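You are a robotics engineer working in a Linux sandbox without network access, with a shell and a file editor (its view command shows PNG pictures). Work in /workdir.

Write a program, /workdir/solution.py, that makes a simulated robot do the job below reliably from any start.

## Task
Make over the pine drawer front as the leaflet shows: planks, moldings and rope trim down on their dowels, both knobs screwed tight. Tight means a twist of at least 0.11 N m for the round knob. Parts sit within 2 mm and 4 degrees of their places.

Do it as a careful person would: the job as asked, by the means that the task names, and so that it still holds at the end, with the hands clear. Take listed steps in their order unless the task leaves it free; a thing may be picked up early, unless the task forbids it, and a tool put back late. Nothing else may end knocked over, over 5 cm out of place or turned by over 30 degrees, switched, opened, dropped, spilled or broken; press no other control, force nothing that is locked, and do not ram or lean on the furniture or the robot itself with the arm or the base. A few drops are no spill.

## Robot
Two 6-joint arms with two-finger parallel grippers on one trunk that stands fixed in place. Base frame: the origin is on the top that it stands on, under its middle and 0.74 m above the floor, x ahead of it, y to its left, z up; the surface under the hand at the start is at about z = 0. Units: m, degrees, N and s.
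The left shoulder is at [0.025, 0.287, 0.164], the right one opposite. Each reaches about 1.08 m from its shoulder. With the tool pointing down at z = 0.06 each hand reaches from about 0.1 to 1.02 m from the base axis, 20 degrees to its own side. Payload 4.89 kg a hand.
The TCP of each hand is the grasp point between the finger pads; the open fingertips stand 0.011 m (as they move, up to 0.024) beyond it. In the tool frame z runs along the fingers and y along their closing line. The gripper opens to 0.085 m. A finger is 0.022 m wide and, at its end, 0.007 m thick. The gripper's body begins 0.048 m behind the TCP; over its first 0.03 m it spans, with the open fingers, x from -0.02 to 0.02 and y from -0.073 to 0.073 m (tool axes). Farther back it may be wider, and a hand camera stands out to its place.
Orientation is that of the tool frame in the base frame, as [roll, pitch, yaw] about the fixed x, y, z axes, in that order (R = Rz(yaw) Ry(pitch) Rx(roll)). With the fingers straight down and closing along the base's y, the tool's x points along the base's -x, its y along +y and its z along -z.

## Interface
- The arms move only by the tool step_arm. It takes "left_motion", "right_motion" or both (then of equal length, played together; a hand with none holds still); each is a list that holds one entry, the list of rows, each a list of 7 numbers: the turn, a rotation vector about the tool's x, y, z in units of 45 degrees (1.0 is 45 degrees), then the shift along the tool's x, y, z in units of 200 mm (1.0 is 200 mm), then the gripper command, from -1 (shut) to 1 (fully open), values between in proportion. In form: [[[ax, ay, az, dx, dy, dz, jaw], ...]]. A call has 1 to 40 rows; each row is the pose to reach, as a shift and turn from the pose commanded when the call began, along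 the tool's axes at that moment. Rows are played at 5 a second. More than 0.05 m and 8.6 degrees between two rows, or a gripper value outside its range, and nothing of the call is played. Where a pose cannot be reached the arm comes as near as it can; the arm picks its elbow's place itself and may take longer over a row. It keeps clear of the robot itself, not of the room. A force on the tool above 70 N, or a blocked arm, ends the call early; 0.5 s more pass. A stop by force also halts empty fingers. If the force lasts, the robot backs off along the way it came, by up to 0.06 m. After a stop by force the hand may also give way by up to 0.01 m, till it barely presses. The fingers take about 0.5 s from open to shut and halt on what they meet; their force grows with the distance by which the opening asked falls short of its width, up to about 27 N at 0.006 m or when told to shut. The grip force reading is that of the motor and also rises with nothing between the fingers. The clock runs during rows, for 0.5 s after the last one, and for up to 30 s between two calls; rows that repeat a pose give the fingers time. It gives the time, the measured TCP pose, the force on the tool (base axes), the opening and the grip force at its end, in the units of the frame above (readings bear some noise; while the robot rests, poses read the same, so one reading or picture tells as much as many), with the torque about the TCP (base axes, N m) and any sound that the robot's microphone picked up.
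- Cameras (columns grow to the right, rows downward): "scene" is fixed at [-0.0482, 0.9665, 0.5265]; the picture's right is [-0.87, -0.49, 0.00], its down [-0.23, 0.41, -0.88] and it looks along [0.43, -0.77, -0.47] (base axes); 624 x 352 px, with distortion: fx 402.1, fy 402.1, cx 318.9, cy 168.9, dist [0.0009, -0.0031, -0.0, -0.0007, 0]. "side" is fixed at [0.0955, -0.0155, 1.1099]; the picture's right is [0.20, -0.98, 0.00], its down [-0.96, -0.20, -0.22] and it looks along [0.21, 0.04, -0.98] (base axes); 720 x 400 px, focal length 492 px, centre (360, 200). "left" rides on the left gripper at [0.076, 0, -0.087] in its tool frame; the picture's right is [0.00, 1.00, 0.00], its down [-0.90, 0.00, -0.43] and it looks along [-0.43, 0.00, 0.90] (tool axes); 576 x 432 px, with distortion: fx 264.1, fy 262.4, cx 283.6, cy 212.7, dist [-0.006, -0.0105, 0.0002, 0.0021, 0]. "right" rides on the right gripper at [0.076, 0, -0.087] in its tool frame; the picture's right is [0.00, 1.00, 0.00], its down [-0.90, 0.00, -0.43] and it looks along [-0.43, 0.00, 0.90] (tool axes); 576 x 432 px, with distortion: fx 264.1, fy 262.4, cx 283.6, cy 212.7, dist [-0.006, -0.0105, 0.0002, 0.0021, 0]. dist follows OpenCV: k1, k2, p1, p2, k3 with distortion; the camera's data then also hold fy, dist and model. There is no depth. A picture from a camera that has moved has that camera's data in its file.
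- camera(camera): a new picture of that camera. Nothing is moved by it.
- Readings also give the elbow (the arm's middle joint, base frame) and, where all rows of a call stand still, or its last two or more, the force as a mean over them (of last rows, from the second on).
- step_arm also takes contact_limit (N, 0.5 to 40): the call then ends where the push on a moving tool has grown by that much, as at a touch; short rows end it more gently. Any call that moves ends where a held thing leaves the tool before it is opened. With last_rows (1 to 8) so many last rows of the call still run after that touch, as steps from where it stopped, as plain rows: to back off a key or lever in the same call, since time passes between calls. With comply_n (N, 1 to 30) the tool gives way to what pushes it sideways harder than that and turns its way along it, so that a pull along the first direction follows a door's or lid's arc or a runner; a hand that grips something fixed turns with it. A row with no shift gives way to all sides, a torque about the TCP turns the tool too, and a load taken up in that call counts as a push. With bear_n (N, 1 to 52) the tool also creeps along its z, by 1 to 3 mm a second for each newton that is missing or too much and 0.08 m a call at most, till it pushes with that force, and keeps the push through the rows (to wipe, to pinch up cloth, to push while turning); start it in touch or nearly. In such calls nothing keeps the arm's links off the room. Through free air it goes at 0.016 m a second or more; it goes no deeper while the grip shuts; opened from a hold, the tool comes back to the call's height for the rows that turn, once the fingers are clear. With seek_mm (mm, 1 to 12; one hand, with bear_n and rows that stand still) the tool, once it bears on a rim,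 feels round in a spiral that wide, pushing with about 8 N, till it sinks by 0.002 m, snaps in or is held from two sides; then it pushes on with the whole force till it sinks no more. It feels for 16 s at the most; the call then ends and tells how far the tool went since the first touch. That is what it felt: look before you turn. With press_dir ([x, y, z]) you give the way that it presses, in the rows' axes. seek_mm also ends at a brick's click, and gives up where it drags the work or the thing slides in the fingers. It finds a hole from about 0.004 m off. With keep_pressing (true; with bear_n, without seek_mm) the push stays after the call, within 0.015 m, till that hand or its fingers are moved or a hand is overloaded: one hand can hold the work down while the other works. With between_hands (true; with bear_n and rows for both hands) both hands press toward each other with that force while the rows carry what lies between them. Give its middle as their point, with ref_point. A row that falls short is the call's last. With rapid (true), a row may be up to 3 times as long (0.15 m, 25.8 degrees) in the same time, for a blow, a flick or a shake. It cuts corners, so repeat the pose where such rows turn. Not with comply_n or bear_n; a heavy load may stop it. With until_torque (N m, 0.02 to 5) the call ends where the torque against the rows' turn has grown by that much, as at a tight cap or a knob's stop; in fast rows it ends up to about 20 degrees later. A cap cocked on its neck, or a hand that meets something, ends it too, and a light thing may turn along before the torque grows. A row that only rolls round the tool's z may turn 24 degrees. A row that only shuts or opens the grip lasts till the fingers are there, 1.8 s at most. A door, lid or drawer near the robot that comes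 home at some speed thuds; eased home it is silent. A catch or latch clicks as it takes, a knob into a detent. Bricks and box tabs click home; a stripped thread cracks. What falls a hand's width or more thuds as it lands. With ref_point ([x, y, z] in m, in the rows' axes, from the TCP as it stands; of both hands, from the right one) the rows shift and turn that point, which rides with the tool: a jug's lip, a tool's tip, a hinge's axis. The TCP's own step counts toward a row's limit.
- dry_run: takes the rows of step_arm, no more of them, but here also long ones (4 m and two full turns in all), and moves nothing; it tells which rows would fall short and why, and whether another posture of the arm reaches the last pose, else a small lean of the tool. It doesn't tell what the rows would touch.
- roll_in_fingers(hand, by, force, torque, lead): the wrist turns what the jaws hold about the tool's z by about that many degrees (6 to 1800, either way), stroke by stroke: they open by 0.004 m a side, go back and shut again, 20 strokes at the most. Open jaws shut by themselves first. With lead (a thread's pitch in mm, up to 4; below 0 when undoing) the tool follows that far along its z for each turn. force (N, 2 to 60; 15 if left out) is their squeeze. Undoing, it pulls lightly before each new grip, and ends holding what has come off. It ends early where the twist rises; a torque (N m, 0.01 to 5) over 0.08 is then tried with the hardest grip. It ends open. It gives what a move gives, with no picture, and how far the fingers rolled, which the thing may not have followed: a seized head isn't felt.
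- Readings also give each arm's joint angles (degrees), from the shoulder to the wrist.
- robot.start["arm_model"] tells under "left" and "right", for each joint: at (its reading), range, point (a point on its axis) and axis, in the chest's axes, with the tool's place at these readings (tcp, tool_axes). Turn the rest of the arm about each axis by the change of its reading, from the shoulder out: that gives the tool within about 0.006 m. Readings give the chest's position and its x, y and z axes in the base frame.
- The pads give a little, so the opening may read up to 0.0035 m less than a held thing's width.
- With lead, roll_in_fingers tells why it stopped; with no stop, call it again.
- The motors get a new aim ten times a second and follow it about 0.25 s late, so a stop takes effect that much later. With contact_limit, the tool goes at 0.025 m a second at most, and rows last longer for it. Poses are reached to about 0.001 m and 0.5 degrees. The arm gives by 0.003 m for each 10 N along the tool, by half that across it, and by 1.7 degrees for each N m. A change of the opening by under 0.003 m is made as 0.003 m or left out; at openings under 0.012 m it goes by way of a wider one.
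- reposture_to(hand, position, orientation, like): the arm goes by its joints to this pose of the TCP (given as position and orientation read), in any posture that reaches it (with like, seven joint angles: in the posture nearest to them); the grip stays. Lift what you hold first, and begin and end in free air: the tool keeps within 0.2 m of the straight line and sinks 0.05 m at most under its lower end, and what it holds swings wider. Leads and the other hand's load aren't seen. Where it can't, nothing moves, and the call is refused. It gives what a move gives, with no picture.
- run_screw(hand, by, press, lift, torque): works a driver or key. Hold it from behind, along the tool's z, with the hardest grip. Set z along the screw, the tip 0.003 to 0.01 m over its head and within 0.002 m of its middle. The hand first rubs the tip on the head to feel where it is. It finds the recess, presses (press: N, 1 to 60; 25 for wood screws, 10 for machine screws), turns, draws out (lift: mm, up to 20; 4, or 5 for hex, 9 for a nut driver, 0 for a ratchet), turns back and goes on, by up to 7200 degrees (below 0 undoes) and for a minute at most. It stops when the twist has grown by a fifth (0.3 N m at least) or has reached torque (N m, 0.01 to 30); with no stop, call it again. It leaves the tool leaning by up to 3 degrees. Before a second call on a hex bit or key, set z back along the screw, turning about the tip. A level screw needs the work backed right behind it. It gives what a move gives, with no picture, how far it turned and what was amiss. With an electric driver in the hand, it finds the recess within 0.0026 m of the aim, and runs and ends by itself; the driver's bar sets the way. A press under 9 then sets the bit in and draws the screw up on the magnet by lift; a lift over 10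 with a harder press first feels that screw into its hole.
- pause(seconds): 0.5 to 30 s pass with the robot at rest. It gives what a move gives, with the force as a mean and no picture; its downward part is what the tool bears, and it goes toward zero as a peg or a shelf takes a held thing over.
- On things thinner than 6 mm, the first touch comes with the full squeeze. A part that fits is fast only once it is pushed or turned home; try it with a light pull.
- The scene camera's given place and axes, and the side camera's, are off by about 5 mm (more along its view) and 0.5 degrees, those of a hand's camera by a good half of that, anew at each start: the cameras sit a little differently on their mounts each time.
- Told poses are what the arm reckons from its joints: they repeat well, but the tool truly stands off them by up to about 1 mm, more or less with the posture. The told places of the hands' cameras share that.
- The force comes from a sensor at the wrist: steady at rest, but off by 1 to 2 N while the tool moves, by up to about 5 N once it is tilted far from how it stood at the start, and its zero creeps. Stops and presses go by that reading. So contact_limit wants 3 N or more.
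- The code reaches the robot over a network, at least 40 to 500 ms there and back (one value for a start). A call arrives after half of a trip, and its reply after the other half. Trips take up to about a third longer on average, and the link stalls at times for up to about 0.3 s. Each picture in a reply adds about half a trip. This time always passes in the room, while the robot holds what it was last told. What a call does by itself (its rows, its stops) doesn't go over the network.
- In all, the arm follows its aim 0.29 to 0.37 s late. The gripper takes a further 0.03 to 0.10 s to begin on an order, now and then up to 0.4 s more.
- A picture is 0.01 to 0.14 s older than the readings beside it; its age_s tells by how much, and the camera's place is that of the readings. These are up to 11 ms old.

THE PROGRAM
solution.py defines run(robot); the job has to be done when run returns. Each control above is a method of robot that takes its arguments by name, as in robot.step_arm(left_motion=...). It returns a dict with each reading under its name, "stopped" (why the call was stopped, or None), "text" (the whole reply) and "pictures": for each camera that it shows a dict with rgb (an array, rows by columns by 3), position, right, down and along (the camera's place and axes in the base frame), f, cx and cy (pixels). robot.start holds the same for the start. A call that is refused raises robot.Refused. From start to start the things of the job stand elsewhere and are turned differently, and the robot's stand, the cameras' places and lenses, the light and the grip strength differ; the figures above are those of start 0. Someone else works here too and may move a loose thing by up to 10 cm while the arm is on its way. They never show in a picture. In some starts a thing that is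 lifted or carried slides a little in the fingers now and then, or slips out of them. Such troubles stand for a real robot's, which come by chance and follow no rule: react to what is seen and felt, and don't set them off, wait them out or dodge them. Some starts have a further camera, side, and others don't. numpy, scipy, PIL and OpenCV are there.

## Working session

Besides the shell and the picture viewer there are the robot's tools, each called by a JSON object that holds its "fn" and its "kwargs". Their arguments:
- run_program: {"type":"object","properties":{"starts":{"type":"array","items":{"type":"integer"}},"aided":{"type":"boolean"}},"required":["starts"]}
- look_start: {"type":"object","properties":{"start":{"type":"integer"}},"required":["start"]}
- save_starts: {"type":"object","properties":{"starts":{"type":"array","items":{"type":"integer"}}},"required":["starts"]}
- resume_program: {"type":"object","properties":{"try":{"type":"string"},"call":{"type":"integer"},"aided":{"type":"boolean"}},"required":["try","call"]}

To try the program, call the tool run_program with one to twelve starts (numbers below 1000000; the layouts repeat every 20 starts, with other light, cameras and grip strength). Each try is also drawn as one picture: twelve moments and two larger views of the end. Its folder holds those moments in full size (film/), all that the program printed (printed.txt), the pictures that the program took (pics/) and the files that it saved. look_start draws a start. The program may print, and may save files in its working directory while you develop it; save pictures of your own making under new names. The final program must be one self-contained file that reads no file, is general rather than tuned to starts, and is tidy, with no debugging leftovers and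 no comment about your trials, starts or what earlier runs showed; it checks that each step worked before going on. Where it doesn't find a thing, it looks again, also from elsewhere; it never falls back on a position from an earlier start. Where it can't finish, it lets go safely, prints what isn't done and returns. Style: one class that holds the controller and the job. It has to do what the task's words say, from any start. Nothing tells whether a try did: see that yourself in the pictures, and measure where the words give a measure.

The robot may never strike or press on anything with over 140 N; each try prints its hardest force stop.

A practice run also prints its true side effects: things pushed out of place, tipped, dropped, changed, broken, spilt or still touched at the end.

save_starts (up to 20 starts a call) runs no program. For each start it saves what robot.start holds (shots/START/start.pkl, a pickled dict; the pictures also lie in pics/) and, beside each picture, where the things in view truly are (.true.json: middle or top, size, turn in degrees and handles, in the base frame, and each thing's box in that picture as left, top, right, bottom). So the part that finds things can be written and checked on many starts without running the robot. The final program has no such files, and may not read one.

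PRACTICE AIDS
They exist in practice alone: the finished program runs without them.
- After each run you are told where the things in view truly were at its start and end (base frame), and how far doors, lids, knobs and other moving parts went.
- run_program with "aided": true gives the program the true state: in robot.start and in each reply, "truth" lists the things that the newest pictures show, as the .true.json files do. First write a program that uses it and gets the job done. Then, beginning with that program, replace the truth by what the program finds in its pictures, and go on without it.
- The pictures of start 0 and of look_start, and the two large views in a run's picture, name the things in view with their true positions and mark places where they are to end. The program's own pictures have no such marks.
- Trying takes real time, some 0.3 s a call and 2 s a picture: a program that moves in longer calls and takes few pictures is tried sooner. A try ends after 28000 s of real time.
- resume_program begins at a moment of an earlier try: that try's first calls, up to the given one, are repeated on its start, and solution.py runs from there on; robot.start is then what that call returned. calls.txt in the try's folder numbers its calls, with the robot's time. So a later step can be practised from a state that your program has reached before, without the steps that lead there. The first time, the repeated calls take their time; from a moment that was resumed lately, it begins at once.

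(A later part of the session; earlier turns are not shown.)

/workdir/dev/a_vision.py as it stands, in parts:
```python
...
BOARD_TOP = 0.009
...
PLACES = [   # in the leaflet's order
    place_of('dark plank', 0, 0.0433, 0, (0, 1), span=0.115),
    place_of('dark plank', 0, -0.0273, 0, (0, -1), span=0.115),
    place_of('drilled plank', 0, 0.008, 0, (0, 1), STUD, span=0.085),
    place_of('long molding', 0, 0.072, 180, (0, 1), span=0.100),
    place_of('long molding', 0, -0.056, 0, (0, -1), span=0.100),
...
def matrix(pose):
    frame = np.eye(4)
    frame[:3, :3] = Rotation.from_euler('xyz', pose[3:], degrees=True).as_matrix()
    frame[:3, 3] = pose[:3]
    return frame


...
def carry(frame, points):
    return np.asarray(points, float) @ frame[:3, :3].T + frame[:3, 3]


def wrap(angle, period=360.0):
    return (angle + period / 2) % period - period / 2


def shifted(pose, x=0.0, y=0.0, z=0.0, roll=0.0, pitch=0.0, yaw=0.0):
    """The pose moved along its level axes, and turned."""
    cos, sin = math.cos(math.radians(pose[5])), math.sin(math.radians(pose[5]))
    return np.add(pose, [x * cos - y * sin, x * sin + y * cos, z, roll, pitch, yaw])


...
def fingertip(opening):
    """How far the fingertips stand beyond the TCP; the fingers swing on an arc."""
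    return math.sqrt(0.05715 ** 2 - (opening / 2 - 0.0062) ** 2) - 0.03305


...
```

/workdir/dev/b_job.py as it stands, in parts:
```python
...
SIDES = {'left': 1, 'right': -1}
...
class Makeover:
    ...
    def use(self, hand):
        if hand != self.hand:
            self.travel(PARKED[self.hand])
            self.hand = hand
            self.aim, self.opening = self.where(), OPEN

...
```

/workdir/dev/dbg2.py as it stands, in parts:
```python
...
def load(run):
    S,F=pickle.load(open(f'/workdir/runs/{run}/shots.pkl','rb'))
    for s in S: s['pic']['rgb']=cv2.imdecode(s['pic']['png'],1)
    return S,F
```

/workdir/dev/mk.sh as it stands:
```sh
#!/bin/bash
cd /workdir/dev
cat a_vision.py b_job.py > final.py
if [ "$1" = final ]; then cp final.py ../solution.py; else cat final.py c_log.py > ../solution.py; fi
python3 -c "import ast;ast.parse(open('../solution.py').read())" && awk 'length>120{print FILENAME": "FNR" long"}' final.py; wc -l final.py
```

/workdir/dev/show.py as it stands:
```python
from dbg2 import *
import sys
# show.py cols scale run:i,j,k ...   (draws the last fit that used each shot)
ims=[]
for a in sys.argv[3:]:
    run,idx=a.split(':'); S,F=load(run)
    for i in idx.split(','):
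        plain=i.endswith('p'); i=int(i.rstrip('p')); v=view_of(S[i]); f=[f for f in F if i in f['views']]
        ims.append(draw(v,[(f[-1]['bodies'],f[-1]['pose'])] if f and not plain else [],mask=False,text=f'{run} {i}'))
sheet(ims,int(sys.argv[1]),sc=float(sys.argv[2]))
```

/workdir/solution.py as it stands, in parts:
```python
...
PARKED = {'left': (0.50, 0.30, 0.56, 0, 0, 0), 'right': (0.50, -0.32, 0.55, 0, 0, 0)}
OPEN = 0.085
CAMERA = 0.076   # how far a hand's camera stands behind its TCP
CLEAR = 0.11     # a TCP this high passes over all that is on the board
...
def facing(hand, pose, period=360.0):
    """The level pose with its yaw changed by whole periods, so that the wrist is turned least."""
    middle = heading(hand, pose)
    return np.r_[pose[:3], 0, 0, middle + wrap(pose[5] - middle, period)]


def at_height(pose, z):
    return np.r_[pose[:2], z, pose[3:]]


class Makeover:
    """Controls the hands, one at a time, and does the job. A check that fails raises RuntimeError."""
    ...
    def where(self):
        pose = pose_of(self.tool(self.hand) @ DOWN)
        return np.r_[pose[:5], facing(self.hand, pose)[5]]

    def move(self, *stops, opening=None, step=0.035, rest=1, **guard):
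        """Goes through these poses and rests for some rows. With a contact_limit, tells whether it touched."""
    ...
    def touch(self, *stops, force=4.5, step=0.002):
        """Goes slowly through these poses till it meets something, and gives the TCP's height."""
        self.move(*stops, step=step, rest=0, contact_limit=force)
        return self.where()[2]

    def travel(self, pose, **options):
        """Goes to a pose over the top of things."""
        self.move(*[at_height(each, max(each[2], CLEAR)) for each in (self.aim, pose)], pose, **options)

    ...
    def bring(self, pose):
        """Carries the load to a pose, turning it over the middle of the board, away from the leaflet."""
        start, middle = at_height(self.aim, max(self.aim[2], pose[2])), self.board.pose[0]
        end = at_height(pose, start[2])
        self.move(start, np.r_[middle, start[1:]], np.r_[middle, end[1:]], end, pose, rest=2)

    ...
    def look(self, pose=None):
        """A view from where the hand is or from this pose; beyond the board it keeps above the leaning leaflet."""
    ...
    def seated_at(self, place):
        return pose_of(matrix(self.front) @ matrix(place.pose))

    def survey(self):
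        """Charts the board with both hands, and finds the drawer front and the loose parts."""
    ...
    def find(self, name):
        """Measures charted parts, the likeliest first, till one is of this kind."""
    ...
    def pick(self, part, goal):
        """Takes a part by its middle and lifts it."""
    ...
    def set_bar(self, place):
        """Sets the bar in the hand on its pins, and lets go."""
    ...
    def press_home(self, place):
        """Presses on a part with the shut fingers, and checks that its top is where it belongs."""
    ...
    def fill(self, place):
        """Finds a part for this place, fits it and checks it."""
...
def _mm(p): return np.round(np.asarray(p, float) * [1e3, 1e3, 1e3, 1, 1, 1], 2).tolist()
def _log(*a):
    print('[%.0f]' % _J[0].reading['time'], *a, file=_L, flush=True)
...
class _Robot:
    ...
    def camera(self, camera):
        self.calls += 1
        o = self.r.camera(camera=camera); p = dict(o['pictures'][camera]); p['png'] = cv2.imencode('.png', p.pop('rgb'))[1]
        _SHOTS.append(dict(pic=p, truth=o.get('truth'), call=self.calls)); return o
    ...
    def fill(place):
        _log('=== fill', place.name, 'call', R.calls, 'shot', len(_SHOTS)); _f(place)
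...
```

View /workdir/pics/m1.png

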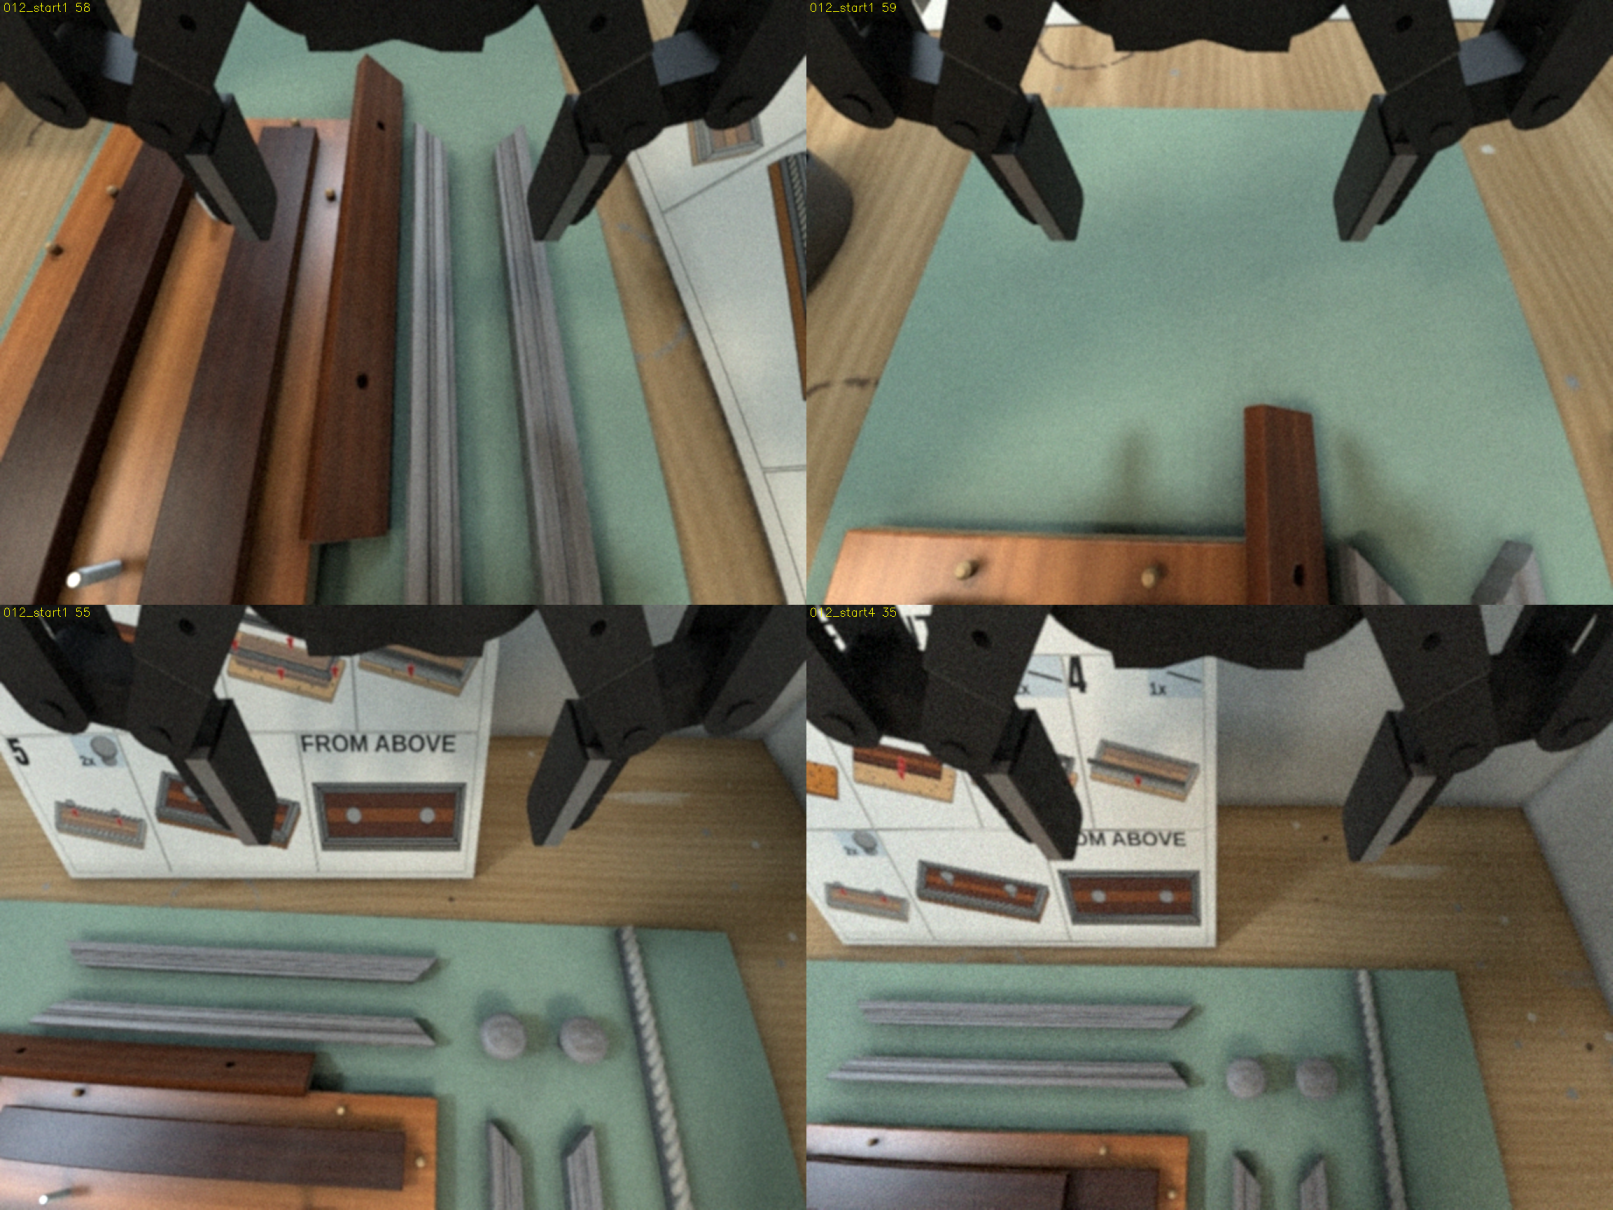

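```bash
cd /workdir/dev; cat > ex7.py <<'E'

def run(robot):
    R = _Robot(robot); j = _J[0] = Makeover(R)
    def truth(name):
        o = robot.camera(camera=j.hand)
        return [t for t in o['truth'] if t['name'] == name]
    def look_at(c, tag):
        over = np.r_[c[:2], CLEAR, 0, 0, 0]
        for p in ([CAMERA - 0.10, 0, 0, 0, 0, 0], [CAMERA + 0.10, 0, 0, 0, 0, 0]):
            j.look(over + p)
        for side in (-1, 1):
            j.look(over + [0.03, side * 0.11, 0, side * -30, 0, 0])
        _log('LOOKED', tag, len(_SHOTS) - 4, [(t['name'], t['centre'], t['yaw'], t['tilt'], t['foot_top_z']) for t in _SHOTS[-1]['truth'] if np.hypot(*np.subtract(t['centre'][:2], c[:2])) < 0.07])
    def lean_down(spot, roll, pitch, yaw, width):
        j.travel(np.r_[spot[:2], CLEAR, 0, 0, yaw])
        pose = np.r_[spot[:2], BOARD_TOP, roll, pitch, yaw]
        pose[:3] = carry(matrix(pose), [0, 0, fingertip(width)])
        j.move(at_height(pose, CLEAR), shifted(pose, z=0.04))
        z = j.touch(shifted(pose, z=-0.004), force=4, step=0.004)
        _log('LEAN', roll, pitch, 'tips above board', (z - pose[2]) * 1e3, j.reading[j.hand + '_torque'])
        j.move(shifted(j.aim, z=0.003))
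        j.move(opening=width + 0.008, rest=3); j.load = None
        j.move(np.r_[carry(matrix(j.aim), [0, 0, 0.04]), j.aim[3:]], step=0.01)
        j.move(at_height(j.aim, CLEAR), np.r_[j.aim[:2], CLEAR, 0, 0, yaw])
    def regrip(name, spot, yaw=None, dz=0.004):
        j.look(np.r_[spot[0] + 0.03, spot[1], 0.16, 0, 0, 0])
        t = min([t for t in _SHOTS[-1]['truth'] if t['name'] == name], key=lambda t: np.hypot(*np.subtract(t['centre'][:2], spot[:2])))
        pose = np.r_[t['centre'][:2], BOARD_TOP + dz + fingertip(0.02), 0, 0, wrap(t['yaw'], 180) if yaw is None else yaw]
        j.travel(pose, opening=0.05); j.move(opening=0, rest=4)
        w = j.reading[j.hand + '_opening']; _log('REGRIP', name, w); j.move(shifted(j.aim, z=0.04)); return w
    try:
        j.survey()
        for k, place in enumerate(PLACES[:3]):
            if k != 1:
                part = j.find(place.name); j.pick(part, j.seated_at(place))
                j.travel([0.42, 0.15, 0.2, 0, 0, 0]); j.move([0.42, 0.15, 0.2, -100, 0, 0])
                keep = j.aim, j.opening, j.load
                j.hand = 'right'; j.aim = j.where(); j.opening = OPEN
                j.look([0.42, -0.08, 0.27, 55, 0, 0]); _log('UNDER', place.name, len(_SHOTS) - 1)
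                j.move([0.42, -0.2, 0.3, 0, 0, 0], PARKED['right'])
                j.hand = 'left'; j.aim, j.opening, j.load = keep
                j.move([0.42, 0.15, 0.2, 0, 0, 0]); j.move(at_height(j.aim, 0.11))
                j.set_bar(place); j.press_home(place); j.seated.append(place)
            else:
                j.fill(place)
        y0 = j.board.pose[1] + 0.32; x0 = j.board.pose[0]
        for name, y in (('rope trim', y0 + 0.06), ('short molding', y0 - 0.02), ('long molding', y0 - 0.09)):
            part = j.find(name); spot = np.r_[x0, y, BOARD_TOP, 0, 0, 0]; j.pick(part, spot)
            j.bring(np.r_[x0, y, CLEAR, 0, 0, 0])
            lean_down(spot, 56, 0, 0, part.kind.width); look_at(spot, name + ' once')
            if name != 'long molding':
                w = regrip(name, spot, dz=0.006); lean_down(spot, 56, 0, 0, w); look_at(spot, name + ' twice')
        part = j.find('knob'); spot = np.r_[x0 + 0.14, y0 - 0.03, BOARD_TOP, 0, 0, 0]; j.pick(part, spot)
        lean_down(spot, 0, 60, 0, 0.036); look_at(spot, 'knob')
    except Exception:
        _log(_tb.format_exc())
    finally: _pickle.dump((_SHOTS, _FITS), open('shots.pkl', 'wb'))
E
./mk.sh; cat ex7.py >> ../solution.py; python3 - <<'E'
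from a_vision import *
print(matrix([0,0,0,56,0,0])[:3,2], matrix([0,0,0,0,60,0])[:3,2])
E
```

```text
985 final.py
[ 0.         -0.82903757  0.5591929 ] [0.8660254 0.        0.5      ]
```

{"fn": "run_program", "kwargs": {"starts": [3], "aided": true}}

```text
start 3: the program ran to its end; ended at 348 s after 175 calls; force stops 0; side effects: front rope is still touched; picture: runs/013_start3/film.png
truly, at the start (base frame, m): pine drawer front middle [0.31, 0.02, 0.028], turned -91.0 degrees; long molding middle [0.44, 0.018, 0.018], turned -91.0 degrees; long molding middle [0.507, -0.061, 0.018], turned 94.0 degrees; short molding middle [0.301, -0.2, 0.018], turned 179.0 degrees; short molding middle [0.3, -0.255, 0.018], turned -1.0 degrees; drilled plank middle [0.367, 0.314, 0.015], turned -1.0 degrees; dark plank middle [0.366, 0.247, 0.015], turned -1.0 degrees; dark plank middle [0.368, 0.381, 0.015], turned -1.0 degrees; rope trim middle [0.369, -0.326, 0.017], turned -1.0 degrees; round knob middle [0.436, -0.202, 0.026], turned -91.0 degrees; round knob middle [0.432, -0.28, 0.026], turned -20.0 degrees; drawer front leaflet middle [0.682, 0.01, 0.133], turned -90.0 degrees; drawer front work board middle [0.375, 0.019, 0.005], turned -91.0 degrees
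truly, at the end (base frame, m): pine drawer front middle [0.31, 0.02, 0.028], turned -91.0 degrees; long molding middle [0.44, 0.018, 0.018], turned -91.0 degrees; long molding middle [0.507, -0.061, 0.018], turned 94.0 degrees; short molding middle [0.301, -0.2, 0.018], turned 179.0 degrees; short molding middle [0.3, -0.255, 0.018], turned -1.0 degrees; drilled plank middle [0.318, 0.021, 0.033], turned -91.0 degrees; dark plank middle [0.353, 0.02, 0.033], turned -91.0 degrees; dark plank middle [0.283, 0.021, 0.033], turned -91.0 degrees; rope trim middle [0.375, 0.398, 0.042], turned 0.0 degrees; round knob middle [0.436, -0.202, 0.026], turned -91.0 degrees; round knob middle [0.432, -0.28, 0.026], turned -20.0 degrees; drawer front work board middle [0.375, 0.019, 0.005], turned -91.0 degrees
```

```bash
cd /workdir/runs; grep -E 'LOOKED|LEAN|REGRIP|UNDER|text|Error|line|!!' 013_start3/log.txt | cut -c1-330
```

```text
[124] UNDER dark plank 22
[256] UNDER drilled plank 34
[347]   !! touch stopped in row 11 (right hand): the arm was blocked (forearm on something outside); the commanded pose is now the measured one
  File "solution.py", line 1106, in run
  File "solution.py", line 1075, in lean_down
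  File "solution.py", line 998, in g
  File "solution.py", line 628, in touch
  File "solution.py", line 607, in move
    raise RuntimeError(self.reading['stopped'])
RuntimeError: stopped in row 11 (right hand): the arm was blocked (forearm on something outside); the commanded pose is now the measured one
```

```bash
cd /workdir/dev; python3 show.py 2 0.6 013_start3:22p,34p; python3 - <<'E'
import cv2,glob,numpy as np
fs=sorted(glob.glob('/workdir/runs/013_start3/film/*')); print(fs[-4:])
a=cv2.imread('/workdir/pics/m1.png'); b=cv2.imread('/workdir/runs/013_start3/film.png')[610:990,:640]
b=cv2.resize(b,None,fx=1.5,fy=1.5); c=np.zeros((b.shape[0],a.shape[1],3),np.uint8); c[:,:b.shape[1]]=b
cv2.imwrite('/workdir/pics/m1.png',np.vstack([a,c]))
import pickle
st=pickle.load(open('/workdir/shots/3/start.pkl','rb'))
import pprint; pprint.pprint(st['arm_model']['right'],width=200)
E
```

```text
['/workdir/runs/013_start3/film/08_209s.png', '/workdir/runs/013_start3/film/09_247s.png', '/workdir/runs/013_start3/film/10_307s.png', '/workdir/runs/013_start3/film/11_348s.png']
{'at': [-11.16, -18.91, 0.0, 105.51, 86.6, 89.95, -11.19],
 'axis': [[0.0, 0.0, 1.0], [0.1935, 0.9811, 0.0], [0.0, 0.0, 0.0], [0.1935, 0.9811, 0.0], [-0.1935, -0.9811, 0.0], [-0.9811, 0.1935, 0.0], [0.0002, 0.0009, -1.0]],
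 'point': [[0.06, -0.42, 0.0], [0.0867, -0.2846, 0.0], [0.0867, -0.2846, 0.0], [-0.0738, -0.3865, 0.4021], [0.3101, -0.4622, 0.4253], [0.3347, -0.3376, 0.4253], [0.4328, -0.3569, 0.3253]],
 'range': [[-170.0, 170.0], [-95.0, 112.0], [0.0, 0.0], [2.0, 164.0], [-66.0, 273.0], [-170.0, 170.0], [-175.0, 175.0]],
 'slides': [False, False, False, False, False, False, False],
 'tcp': [0.4328, -0.3567, 0.1833],
 'tool_axes': [[-1.0, -0.0005, -0.0002], [-0.0005, 1.0, 0.0009], [0.0002, 0.0009, -1.0]]}
```

View /workdir/pics/m1.png

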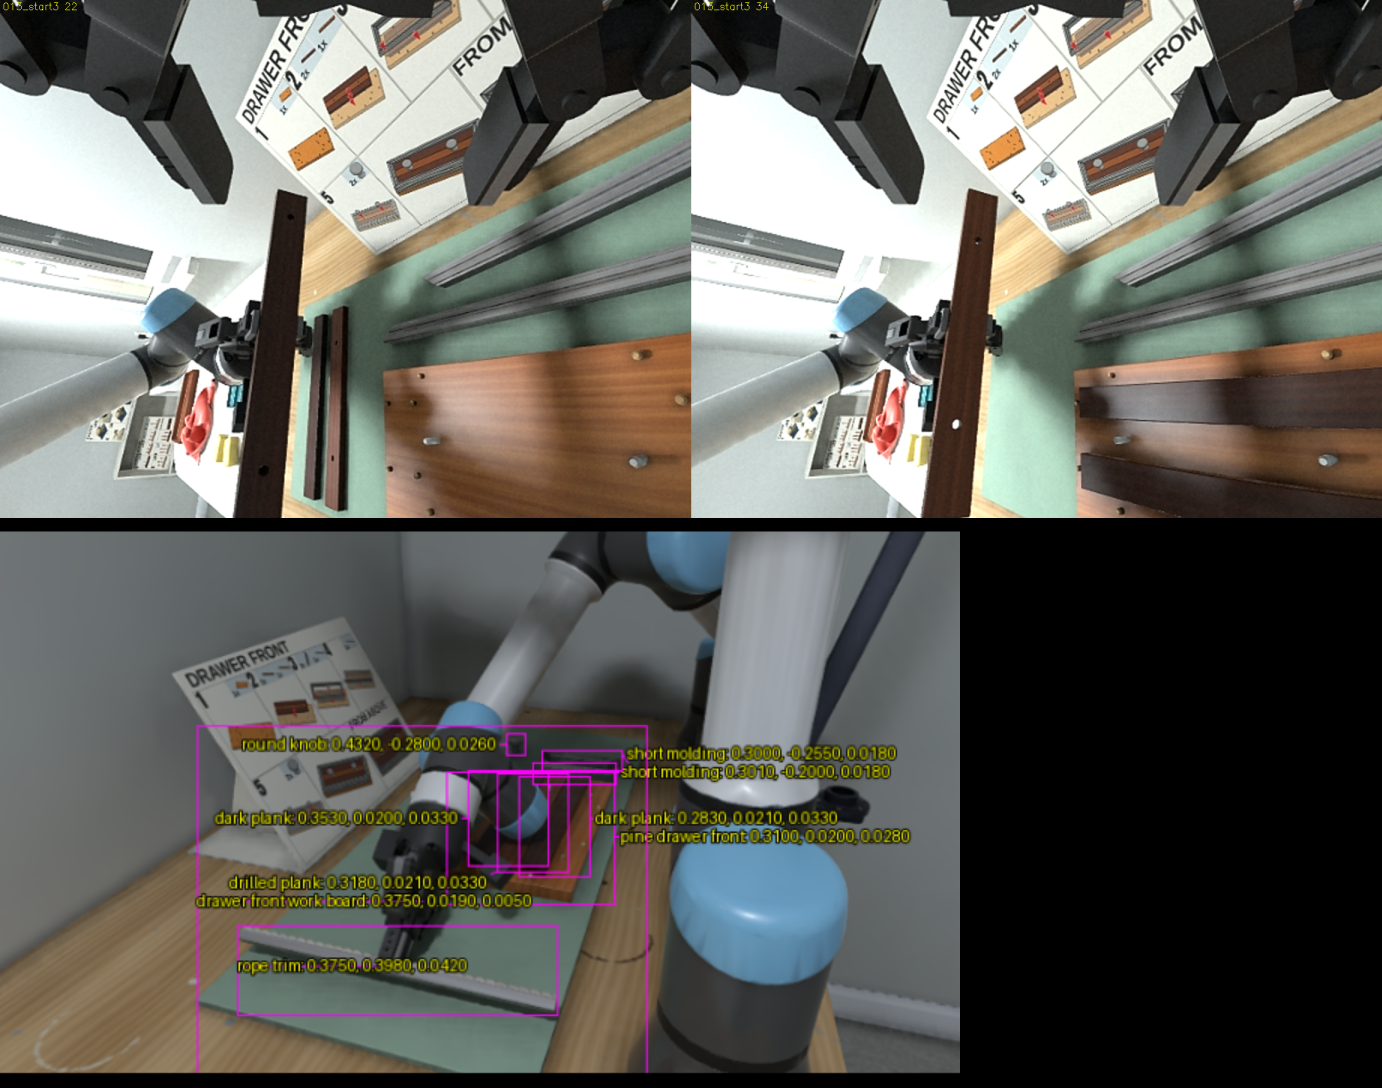

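```bash
cd /workdir/dev; cat >> c_log.py <<'E'
def resumed(R, run, call):
    S, _ = _pickle.load(open('/workdir/runs/%s/shots.pkl' % run, 'rb'))
    S = [s for s in S if 'hand' in s]
    st = dict(R.start); st['pictures'] = {h: R.r.camera(camera=h)['pictures'][h] for h in SIDES}; R.start = st
    j = _J[0] = Makeover(R); R.calls = call + 2
    nxt = next(s for s in S if s['call'] > call); before = [s for s in S if s['call'] <= call]
    for s in before: j.mounts[s['hand']] = s['mount']
    j.front = nxt['front']; j.seated = list(PLACES[:nxt['seated']]); j.hand = before[-1]['hand']; j.aim = j.where()
    return j
E
python3 - <<'E'
import pickle
S,F=pickle.load(open('/workdir/runs/013_start3/shots.pkl','rb'))
print([(i,s['call'],s.get('hand'),s.get('seated')) for i,s in enumerate(S)][-12:])
s=open('/workdir/dev/ex7.py').read()
s=s.replace("R = _Robot(robot); j = _J[0] = Makeover(R)","R = _Robot(robot); j = resumed(R, '013_start3', CALL)")
a=s.index("        for k, place in enumerate"); b=s.index("        y0 = j.board")
s=s[:a]+s[b:]
s=s.replace("""            j.bring(np.r_[x0, y, CLEAR, 0, 0, 0])
""","""            j.bring(np.r_[x0, y, CLEAR, 0, 0, 0]); lean_down(spot, 0, 0, 0, part.kind.width); j.use('left'); regrip(name, spot, dz=0.006)
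""").replace("(('rope trim', y0 + 0.06), ('short molding', y0 - 0.02), ('long molding', y0 - 0.09))","(('rope trim', y0 - 0.09), ('short molding', y0 - 0.03), ('long molding', y0 + 0.05))").replace("lean_down(spot, 56,","lean_down(spot, -56,")
s=s.replace("""spot = np.r_[x0 + 0.14, y0 - 0.03, BOARD_TOP, 0, 0, 0]; j.pick(part, spot)
        lean_down(spot, 0, 60, 0, 0.036); look_at(spot, 'knob')""","""spot = np.r_[x0, y0 + 0.10, BOARD_TOP, 0, 0, 0]; j.pick(part, spot)
        lean_down(spot, 0, 0, 0, 0.036); j.use('left'); regrip('round knob', spot, 0, 0.02)
        lean_down(spot, 0, 60, 90, 0.036); look_at(spot, 'knob')""")
open('/workdir/dev/ex7.py','w').write(s)
E
sed -n 140,160p /workdir/runs/013_start3/calls.txt
```

```text
[(28, 96, 'left', 1), (29, 98, 'left', 1), (30, 113, 'left', 2), (31, 115, 'left', 2), (32, 117, 'left', 2), (33, 125, 'left', 2), (34, 132, 'right', 2), (35, 136, 'left', 2), (36, 138, 'left', 2), (37, 157, 'right', 3), (38, 159, 'right', 3), (39, 167, 'right', 3)]
140 275.0 s step_arm
141 276.3 s step_arm
142 277.7 s step_arm
143 279.2 s step_arm
144 280.6 s step_arm
145 282.1 s step_arm
146 285.8 s step_arm
147 287.4 s step_arm
148 288.7 s step_arm
149 290.9 s step_arm
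150 292.6 s step_arm
151 295.4 s step_arm
152 298.2 s step_arm
153 301.1 s step_arm
154 302.4 s step_arm
155 307.4 s step_arm
156 311.5 s step_arm
157 311.6 s camera
158 314.8 s step_arm
159 315.0 s camera
160 317.8 s step_arm
```

```bash
cd /workdir/dev; ./mk.sh; sed 's/CALL/154/' ex7.py >> ../solution.py
```

```text
985 final.py
```

{"fn": "resume_program", "kwargs": {"try": "013_start3", "call": 154, "aided": true}}

```text
start 3: the program ran to its end; ended at 469 s after 92 calls; force stops 0; side effects: none; picture: runs/014_start3/film.png
truly, at the start (base frame, m): pine drawer front middle [0.31, 0.02, 0.028], turned -91.0 degrees; long molding middle [0.44, 0.018, 0.018], turned -91.0 degrees; long molding middle [0.507, -0.061, 0.018], turned 94.0 degrees; short molding middle [0.301, -0.2, 0.018], turned 179.0 degrees; short molding middle [0.3, -0.255, 0.018], turned -1.0 degrees; drilled plank middle [0.367, 0.314, 0.015], turned -1.0 degrees; dark plank middle [0.366, 0.247, 0.015], turned -1.0 degrees; dark plank middle [0.368, 0.381, 0.015], turned -1.0 degrees; rope trim middle [0.369, -0.326, 0.017], turned -1.0 degrees; round knob middle [0.436, -0.202, 0.026], turned -91.0 degrees; round knob middle [0.432, -0.28, 0.026], turned -20.0 degrees; drawer front leaflet middle [0.682, 0.01, 0.133], turned -90.0 degrees; drawer front work board middle [0.375, 0.019, 0.005], turned -91.0 degrees
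truly, at the end (base frame, m): pine drawer front middle [0.31, 0.02, 0.028], turned -91.0 degrees; long molding middle [0.44, 0.018, 0.018], turned -91.0 degrees; long molding middle [0.507, -0.061, 0.018], turned 94.0 degrees; short molding middle [0.301, -0.2, 0.018], turned 179.0 degrees; short molding middle [0.3, -0.255, 0.018], turned -1.0 degrees; drilled plank middle [0.318, 0.02, 0.033], turned -91.0 degrees; dark plank middle [0.353, 0.019, 0.033], turned -91.0 degrees; dark plank middle [0.283, 0.021, 0.033], turned -91.0 degrees; rope trim middle [0.375, 0.241, 0.017], turned 0.0 degrees; round knob middle [0.436, -0.202, 0.026], turned -91.0 degrees; round knob middle [0.432, -0.28, 0.026], turned -20.0 degrees; drawer front work board middle [0.375, 0.019, 0.005], turned -91.0 degrees
```

```bash
cd /workdir/runs; d=$(ls -d 014*); grep -E 'LOOKED|LEAN|REGRIP|UNDER|text|Error|line|!!' $d/log.txt | cut -c1-330
```

```text
[367] LEAN 0 0 tips above board 4.005599574411496 [0.0, -0.22, 0.03]
[386] REGRIP rope trim 0.0135
[395] LEAN -56 0 tips above board 11.726582268628368 [0.54, -0.16, 0.38]
[413] LOOKED rope trim once 12 [('rope trim', [0.374, 0.241, 0.017], 0.0, 0, [0.009, 0.025])]
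[420] REGRIP rope trim 0.0135
[428] LEAN -56 0 tips above board 11.624930989348686 [0.34, -0.18, 0.42]
[446] LOOKED rope trim twice 17 [('rope trim', [0.375, 0.241, 0.017], 0.0, 0, [0.009, 0.025])]
[469]   !! check_unmoved the short molding has moved
  File "solution.py", line 1100, in run
  File "solution.py", line 998, in g
  File "solution.py", line 791, in pick
  File "solution.py", line 998, in g
  File "solution.py", line 811, in check_unmoved
    raise RuntimeError(f'the {part.name} has moved')
RuntimeError: the short molding has moved
```

```bash
cd /workdir/dev; python3 - <<'E'
s=open('/workdir/dev/ex7.py').read()
a=s.index("    try:\n        j.survey()")
s=s[:a]+'''    def switch(opening):
        j.hand = 'left' if j.hand == 'right' else 'right'; j.aim, j.opening = j.where(), opening
    def leaning(yaw, x, back):
        pose = facing(j.hand, np.r_[j.board.pose[0] + x, j.board.pose[1], CLEAR, 0, 0, yaw])
        pose[3] = -45 * SIDES[j.hand] * math.cos(math.radians(yaw))
        return np.r_[carry(matrix(pose), [0, 0, back]), pose[3:]]
    def hand_over(yaw, w, h, t):
        p = leaning(yaw, 0, fingertip(w) + t - h / 2)
        j.travel(np.r_[p[:3], 0, 0, p[5]]); j.move(p); _log('A at', _mm(j.where()), j.reading[j.hand + '_elbow'])
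        switch(OPEN)
        back = fingertip(h) + max(0.005 - w / 2, w / 2 - 0.014)
        j.move(leaning(0, 0.05, back + 0.08), opening=h + 0.02); j.look()
        if j.move(leaning(0, 0.05, back), step=0.005, contact_limit=5): _log('B touched')
        j.move(opening=0, rest=4); _log('B grips', j.reading[j.hand + '_opening'], j.reading['left_wrist_force'], j.reading['right_wrist_force'])
        w2 = j.reading[j.hand + '_opening']
        switch(0); j.move(opening=w + 0.016, rest=3)
        j.move(np.r_[carry(matrix(j.aim), [0, 0, 0.1]), j.aim[3:]]); j.travel(PARKED[j.hand])
        switch(0); j.move(np.r_[j.aim[:3], 0, 0, 0], rest=2); return w2
    try:
        j.survey()
        y0 = j.board.pose[1] + 0.32; x0 = j.board.pose[0]
        for name, y in (('rope trim', y0 + 0.09), ('long molding', y0 + 0.01), ('short molding', y0 - 0.07)):
            part = j.find(name); spot = np.r_[x0, y, BOARD_TOP, 0, 0, 0]; j.doubted = part.pose[:2]; j.pick(part, spot)
            w, h, t = part.kind.width, part.kind.height, part.kind.grip
            j.bring(np.r_[x0, 0.03, CLEAR, 0, 0, 0])
            for k in range(3 if name != 'long molding' else 2):
                w2 = hand_over(180 * (j.hand == 'left'), w, h, t); w, h, t = h, w, 0.005
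                lean_down(spot + [0.05, 0, 0, 0, 0, 0], 0, 0, 0, w2); j.use('left'); look_at(spot, name + ' %d' % k)
                if k < (2 if name != 'long molding' else 1): regrip(name, spot, 0, dz=0.005)
        part = j.find('knob'); spot = np.r_[x0 + 0.13, y0 - 0.07, BOARD_TOP, 0, 0, 0]; j.doubted = part.pose[:2]; j.pick(part, spot)
        lean_down(spot, 0, 0, 0, 0.036); j.use('left'); regrip('round knob', spot, 0, 0.02)
        lean_down(spot, 0, 54, 70, 0.036); look_at(spot, 'knob')
    except Exception:
        _log(_tb.format_exc())
    finally: _pickle.dump((_SHOTS, _FITS), open('shots.pkl', 'wb'))
'''
s=s.replace("        j.move(shifted(j.aim, z=0.003))\n","")
open('/workdir/dev/ex7.py','w').write(s)
E
./mk.sh; sed 's/CALL/154/' ex7.py >> ../solution.py; grep -A8 '> find short' ../runs/014_start3/log.txt | cut -c1-200
```

```text
985 final.py
[446] > find short molding
[457]   fit [21, 22] chg [-14.0, -1.26, 0.0, 0.0, 0.0, 1.77] doubt [0.39, 0.08, 0.0] share 0.45 ends 0.18 pins 0 bias -0.26
[457]   fit [21, 22] chg [-2.31, 0.99, 0.0, 0.0, 0.0, 1.63] doubt [0.16, 0.08, 0.0] share 0.73 ends 0.67 pins 0 bias 0.15
[457]   inspected ('short molding', [299.75, -254.9, 9.0, 0.0, 0.0, 358.79], True)
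[457] > pick short molding 
[462]   touch above end -0.1 free [299.8, -254.8, 41.8, -0.0, -0.1, -1.1] off [0.05, 0.1] [-0.5, 0.4, 0.3] 0.0339
[469] > check_unmoved short molding
[469]   fit [23] chg [0.0, -0.15, 0.0, 0.0, 0.0, 0.56] doubt [0.0, 0.05, 0.0] share 0.68 ends 0.35 pins 0 bias -0.06
[469]   !! check_unmoved the short molding has moved
```

{"fn": "resume_program", "kwargs": {"try": "013_start3", "call": 154, "aided": true}}

```text
start 3: the program ran to its end; ended at 443 s after 73 calls; force stops 0; side effects: front rope is still touched; picture: runs/015_start3/film.png
truly, at the start (base frame, m): pine drawer front middle [0.31, 0.02, 0.028], turned -91.0 degrees; long molding middle [0.44, 0.018, 0.018], turned -91.0 degrees; long molding middle [0.507, -0.061, 0.018], turned 94.0 degrees; short molding middle [0.301, -0.2, 0.018], turned 179.0 degrees; short molding middle [0.3, -0.255, 0.018], turned -1.0 degrees; drilled plank middle [0.367, 0.314, 0.015], turned -1.0 degrees; dark plank middle [0.366, 0.247, 0.015], turned -1.0 degrees; dark plank middle [0.368, 0.381, 0.015], turned -1.0 degrees; rope trim middle [0.369, -0.326, 0.017], turned -1.0 degrees; round knob middle [0.436, -0.202, 0.026], turned -91.0 degrees; round knob middle [0.432, -0.28, 0.026], turned -20.0 degrees; drawer front leaflet middle [0.682, 0.01, 0.133], turned -90.0 degrees; drawer front work board middle [0.375, 0.019, 0.005], turned -91.0 degrees
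truly, at the end (base frame, m): pine drawer front middle [0.31, 0.02, 0.028], turned -91.0 degrees; long molding middle [0.44, 0.018, 0.018], turned -91.0 degrees; long molding middle [0.507, -0.061, 0.018], turned 94.0 degrees; short molding middle [0.301, -0.2, 0.018], turned 179.0 degrees; short molding middle [0.3, -0.255, 0.018], turned -1.0 degrees; drilled plank middle [0.318, 0.02, 0.033], turned -91.0 degrees; dark plank middle [0.353, 0.019, 0.033], turned -91.0 degrees; dark plank middle [0.283, 0.021, 0.033], turned -91.0 degrees; rope trim middle [0.373, 0.018, 0.109], turned -180.0 degrees; round knob middle [0.436, -0.202, 0.026], turned -91.0 degrees; round knob middle [0.432, -0.28, 0.026], turned -20.0 degrees; drawer front work board middle [0.375, 0.019, 0.005], turned -91.0 degrees; drawer front leaflet middle [0.682, 0.01, 0.133], turned -90.0 degrees
```

```bash
cd /workdir/runs; d=$(ls -d 015*); grep -E 'LOOKED|LEAN|REGRIP|UNDER|text|Error|line|!!|A at|B ' $d/log.txt | cut -c1-330
```

```text
[369] A at [374.4, 4.4, 124.6, 45.0, -0.1, -0.2] [0.115, -0.3933, 0.585]
[380] B grips 0.0159 [-2.5, 0.3, 4.4] [0.0, 0.9, -0.4]
[397] LEAN 0 0 tips above board 4.826799809534488 [0.01, 0.04, 0.04]
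[412] LOOKED rope trim 0 12 [('rope trim', [0.374, 0.429, 0.016], 0.0, 90, [0.009, 0.023])]
[419] REGRIP rope trim 0.0156
[430] A at [374.6, 33.3, 125.3, 44.9, -0.3, -180.0] [0.084, 0.4069, 0.588]
[440] B grips 0.0135 [-2.9, 1.3, 4.2] [0.2, -0.1, 0.7]
[442]   text 227 left hand out of reach, approached as far as the arm can: row 3 (row 3: joint 6 at its end (1 is at the shoulder); short by 0.008 m and 0.0 degrees)
  File "solution.py", line 1121, in run
  File "solution.py", line 1111, in hand_over
  File "solution.py", line 611, in move
    raise RuntimeError('the hand did not get to its goal')
RuntimeError: the hand did not get to its goal
```

```bash
cd /workdir/dev; python3 - <<'E'
s=open('/workdir/dev/ex7.py').read()
a=s.index("    def leaning("); b=s.index("    try:\n        j.survey()")
s=s[:a]+'''    def leaning(phi, yaw, x, back):
        pose = facing(j.hand, shifted(np.r_[j.board.pose[:2], CLEAR, 0, 0, phi], x, yaw=yaw))
        pose[3] = -45 * SIDES[j.hand] * math.cos(math.radians(yaw))
        return np.r_[carry(matrix(pose), [0, 0, back]), pose[3:]]
    def hand_over(yaw, w, h, t):
        phi = 25 * SIDES[j.hand]
        p = leaning(phi, yaw, 0, fingertip(w) + t - h / 2)
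        j.travel(np.r_[p[:3], 0, 0, p[5]]); j.move(p); _log('A at', _mm(j.where()), j.reading[j.hand + '_joint angles'])
        switch(OPEN)
        back = fingertip(h) + max(0.005 - w / 2, w / 2 - 0.014)
        j.move(leaning(phi, 0, -0.05, back + 0.08), opening=h + 0.02); j.look()
        if j.move(leaning(phi, 0, -0.05, back), step=0.005, contact_limit=5): _log('B touched')
        j.move(opening=0, rest=4); _log('B grips', j.reading[j.hand + '_opening'], j.reading['left_wrist_force'], j.reading['right_wrist_force'], j.reading[j.hand + '_joint angles'])
        w2 = j.reading[j.hand + '_opening']
        switch(0); j.move(opening=w + 0.016, rest=3)
        j.move(np.r_[carry(matrix(j.aim), [0, 0, 0.1]), j.aim[3:]]); j.travel(PARKED[j.hand])
        switch(0); j.move(np.r_[j.aim[:3], 0, 0, j.aim[5]], rest=2); return w2
'''+s[b:]
s=s.replace("spot + [0.05, 0, 0, 0, 0, 0]","spot + [-0.05, 0, 0, 0, 0, 0]")
s=s.replace("hand_over(180 * (j.hand == 'left'), w, h, t)","hand_over(180 * ((j.hand == 'left') != (name == 'short molding')), w, h, t)")
open('/workdir/dev/ex7.py','w').write(s)
E
./mk.sh; sed 's/CALL/154/' ex7.py >> ../solution.py
```

```text
985 final.py
```

{"fn": "resume_program", "kwargs": {"try": "013_start3", "call": 154, "aided": true}}

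```text
start 3: the program ran to its end; ended at 642 s after 167 calls; force stops 0; side effects: none; picture: runs/016_start3/film.png
truly, at the start (base frame, m): pine drawer front middle [0.31, 0.02, 0.028], turned -91.0 degrees; long molding middle [0.44, 0.018, 0.018], turned -91.0 degrees; long molding middle [0.507, -0.061, 0.018], turned 94.0 degrees; short molding middle [0.301, -0.2, 0.018], turned 179.0 degrees; short molding middle [0.3, -0.255, 0.018], turned -1.0 degrees; drilled plank middle [0.367, 0.314, 0.015], turned -1.0 degrees; dark plank middle [0.366, 0.247, 0.015], turned -1.0 degrees; dark plank middle [0.368, 0.381, 0.015], turned -1.0 degrees; rope trim middle [0.369, -0.326, 0.017], turned -1.0 degrees; round knob middle [0.436, -0.202, 0.026], turned -91.0 degrees; round knob middle [0.432, -0.28, 0.026], turned -20.0 degrees; drawer front leaflet middle [0.682, 0.01, 0.133], turned -90.0 degrees; drawer front work board middle [0.375, 0.019, 0.005], turned -91.0 degrees
truly, at the end (base frame, m): pine drawer front middle [0.31, 0.02, 0.028], turned -91.0 degrees; long molding middle [0.376, 0.346, 0.02], turned 180.0 degrees; long molding middle [0.507, -0.061, 0.018], turned 94.0 degrees; short molding middle [0.301, -0.2, 0.018], turned 179.0 degrees; short molding middle [0.3, -0.255, 0.018], turned -1.0 degrees; drilled plank middle [0.318, 0.02, 0.033], turned -91.0 degrees; dark plank middle [0.353, 0.019, 0.033], turned -91.0 degrees; dark plank middle [0.283, 0.021, 0.033], turned -91.0 degrees; rope trim middle [0.375, 0.429, 0.016], turned 0.0 degrees; round knob middle [0.436, -0.202, 0.026], turned -91.0 degrees; round knob middle [0.432, -0.28, 0.026], turned -20.0 degrees; drawer front work board middle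 [0.375, 0.019, 0.005], turned -91.0 degrees
```

```bash
cd /workdir/runs; d=$(ls -d 016*); grep -E 'LOOKED|LEAN|REGRIP|UNDER|text|Error|line|!!|A at|B ' $d/log.txt | cut -c1-260
```

```text
[364] A at [368.5, 5.8, 124.7, 45.1, -0.1, -25.4] [27.2, 10.3, 0.0, 142.6, 191.6, 64.5, 61.5]
[375] B grips 0.0159 [-2.4, 2.0, 3.5] [0.4, 0.7, -0.5] [12.0, 0.4, 0.0, 133.1, 120.7, 46.6, -18.2]
[392] LEAN 0 0 tips above board 5.126799809534482 [-0.05, -0.16, 0.06]
[407] LOOKED rope trim 0 12 [('rope trim', [0.375, 0.428, 0.016], 0.0, 90, [0.009, 0.023])]
[414] REGRIP rope trim 0.0156
[424] A at [367.7, 32.4, 125.2, 45.1, -0.1, -155.3] [20.6, 5.7, 0.0, 147.1, 188.3, 60.1, -124.9]
[434] B grips 0.0141 [-2.5, 1.3, 4.7] [1.4, -1.2, 1.2] [17.4, 4.1, 0.0, 131.2, 127.9, 45.7, -10.1]
[454] LEAN 0 0 tips above board 5.606321434475363 [-0.1, 0.21, 0.01]
[480] LOOKED rope trim 1 18 [('rope trim', [0.373, 0.428, 0.017], 180.0, 180, [0.009, 0.025])]
[486] REGRIP rope trim 0.0135
[496] A at [368.8, 31.9, 125.6, 45.1, -0.2, -155.0] [20.7, 5.8, 0.0, 147.0, 188.4, 60.2, -124.5]
[507] B grips 0.0159 [-1.4, -2.3, 1.1] [-0.1, 2.0, 2.1] [17.1, 3.9, 0.0, 131.1, 127.4, 45.8, -11.1]
[527] LEAN 0 0 tips above board 5.3267998095344815 [-0.15, -0.23, 0.01]
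[552] LOOKED rope trim 2 24 [('rope trim', [0.375, 0.429, 0.016], 0.0, 90, [0.009, 0.023])]
[592] A at [367.3, 2.6, 127.3, 44.9, 0.2, -25.3] [26.7, 9.2, 0.0, 142.9, 190.1, 64.1, 61.1]
[602] B grips 0.0171 [-1.1, 4.1, 2.9] [-0.9, -1.9, 0.6] [12.1, 0.4, 0.0, 133.2, 121.1, 46.7, -17.7]
[619] LEAN 0 0 tips above board 8.548336276427113 [-0.08, -0.22, 0.05]
[634] LOOKED long molding 0 32 [('long molding', [0.376, 0.348, 0.02], -180.0, 90, [0.009, 0.031])]
[640] REGRIP long molding 0.0168
  File "solution.py", line 1124, in run
  File "solution.py", line 1094, in regrip
    w = j.reading[j.hand + '_opening']; _log('REGRIP', name, w); j.move(shifted(j.aim, z=0.04)); return w
  File "solution.py", line 607, in move
    raise RuntimeError(self.reading['stopped'])
RuntimeError: stopped in row 3 (left hand): the held thing left the tool; the commanded pose is now the measured one
```

```bash
cd /workdir/dev; python3 show.py 3 0.46 016_start3:18p,20p,21p,24p,26p,27p,32p,34p,35p
```

```text
(no output)
```

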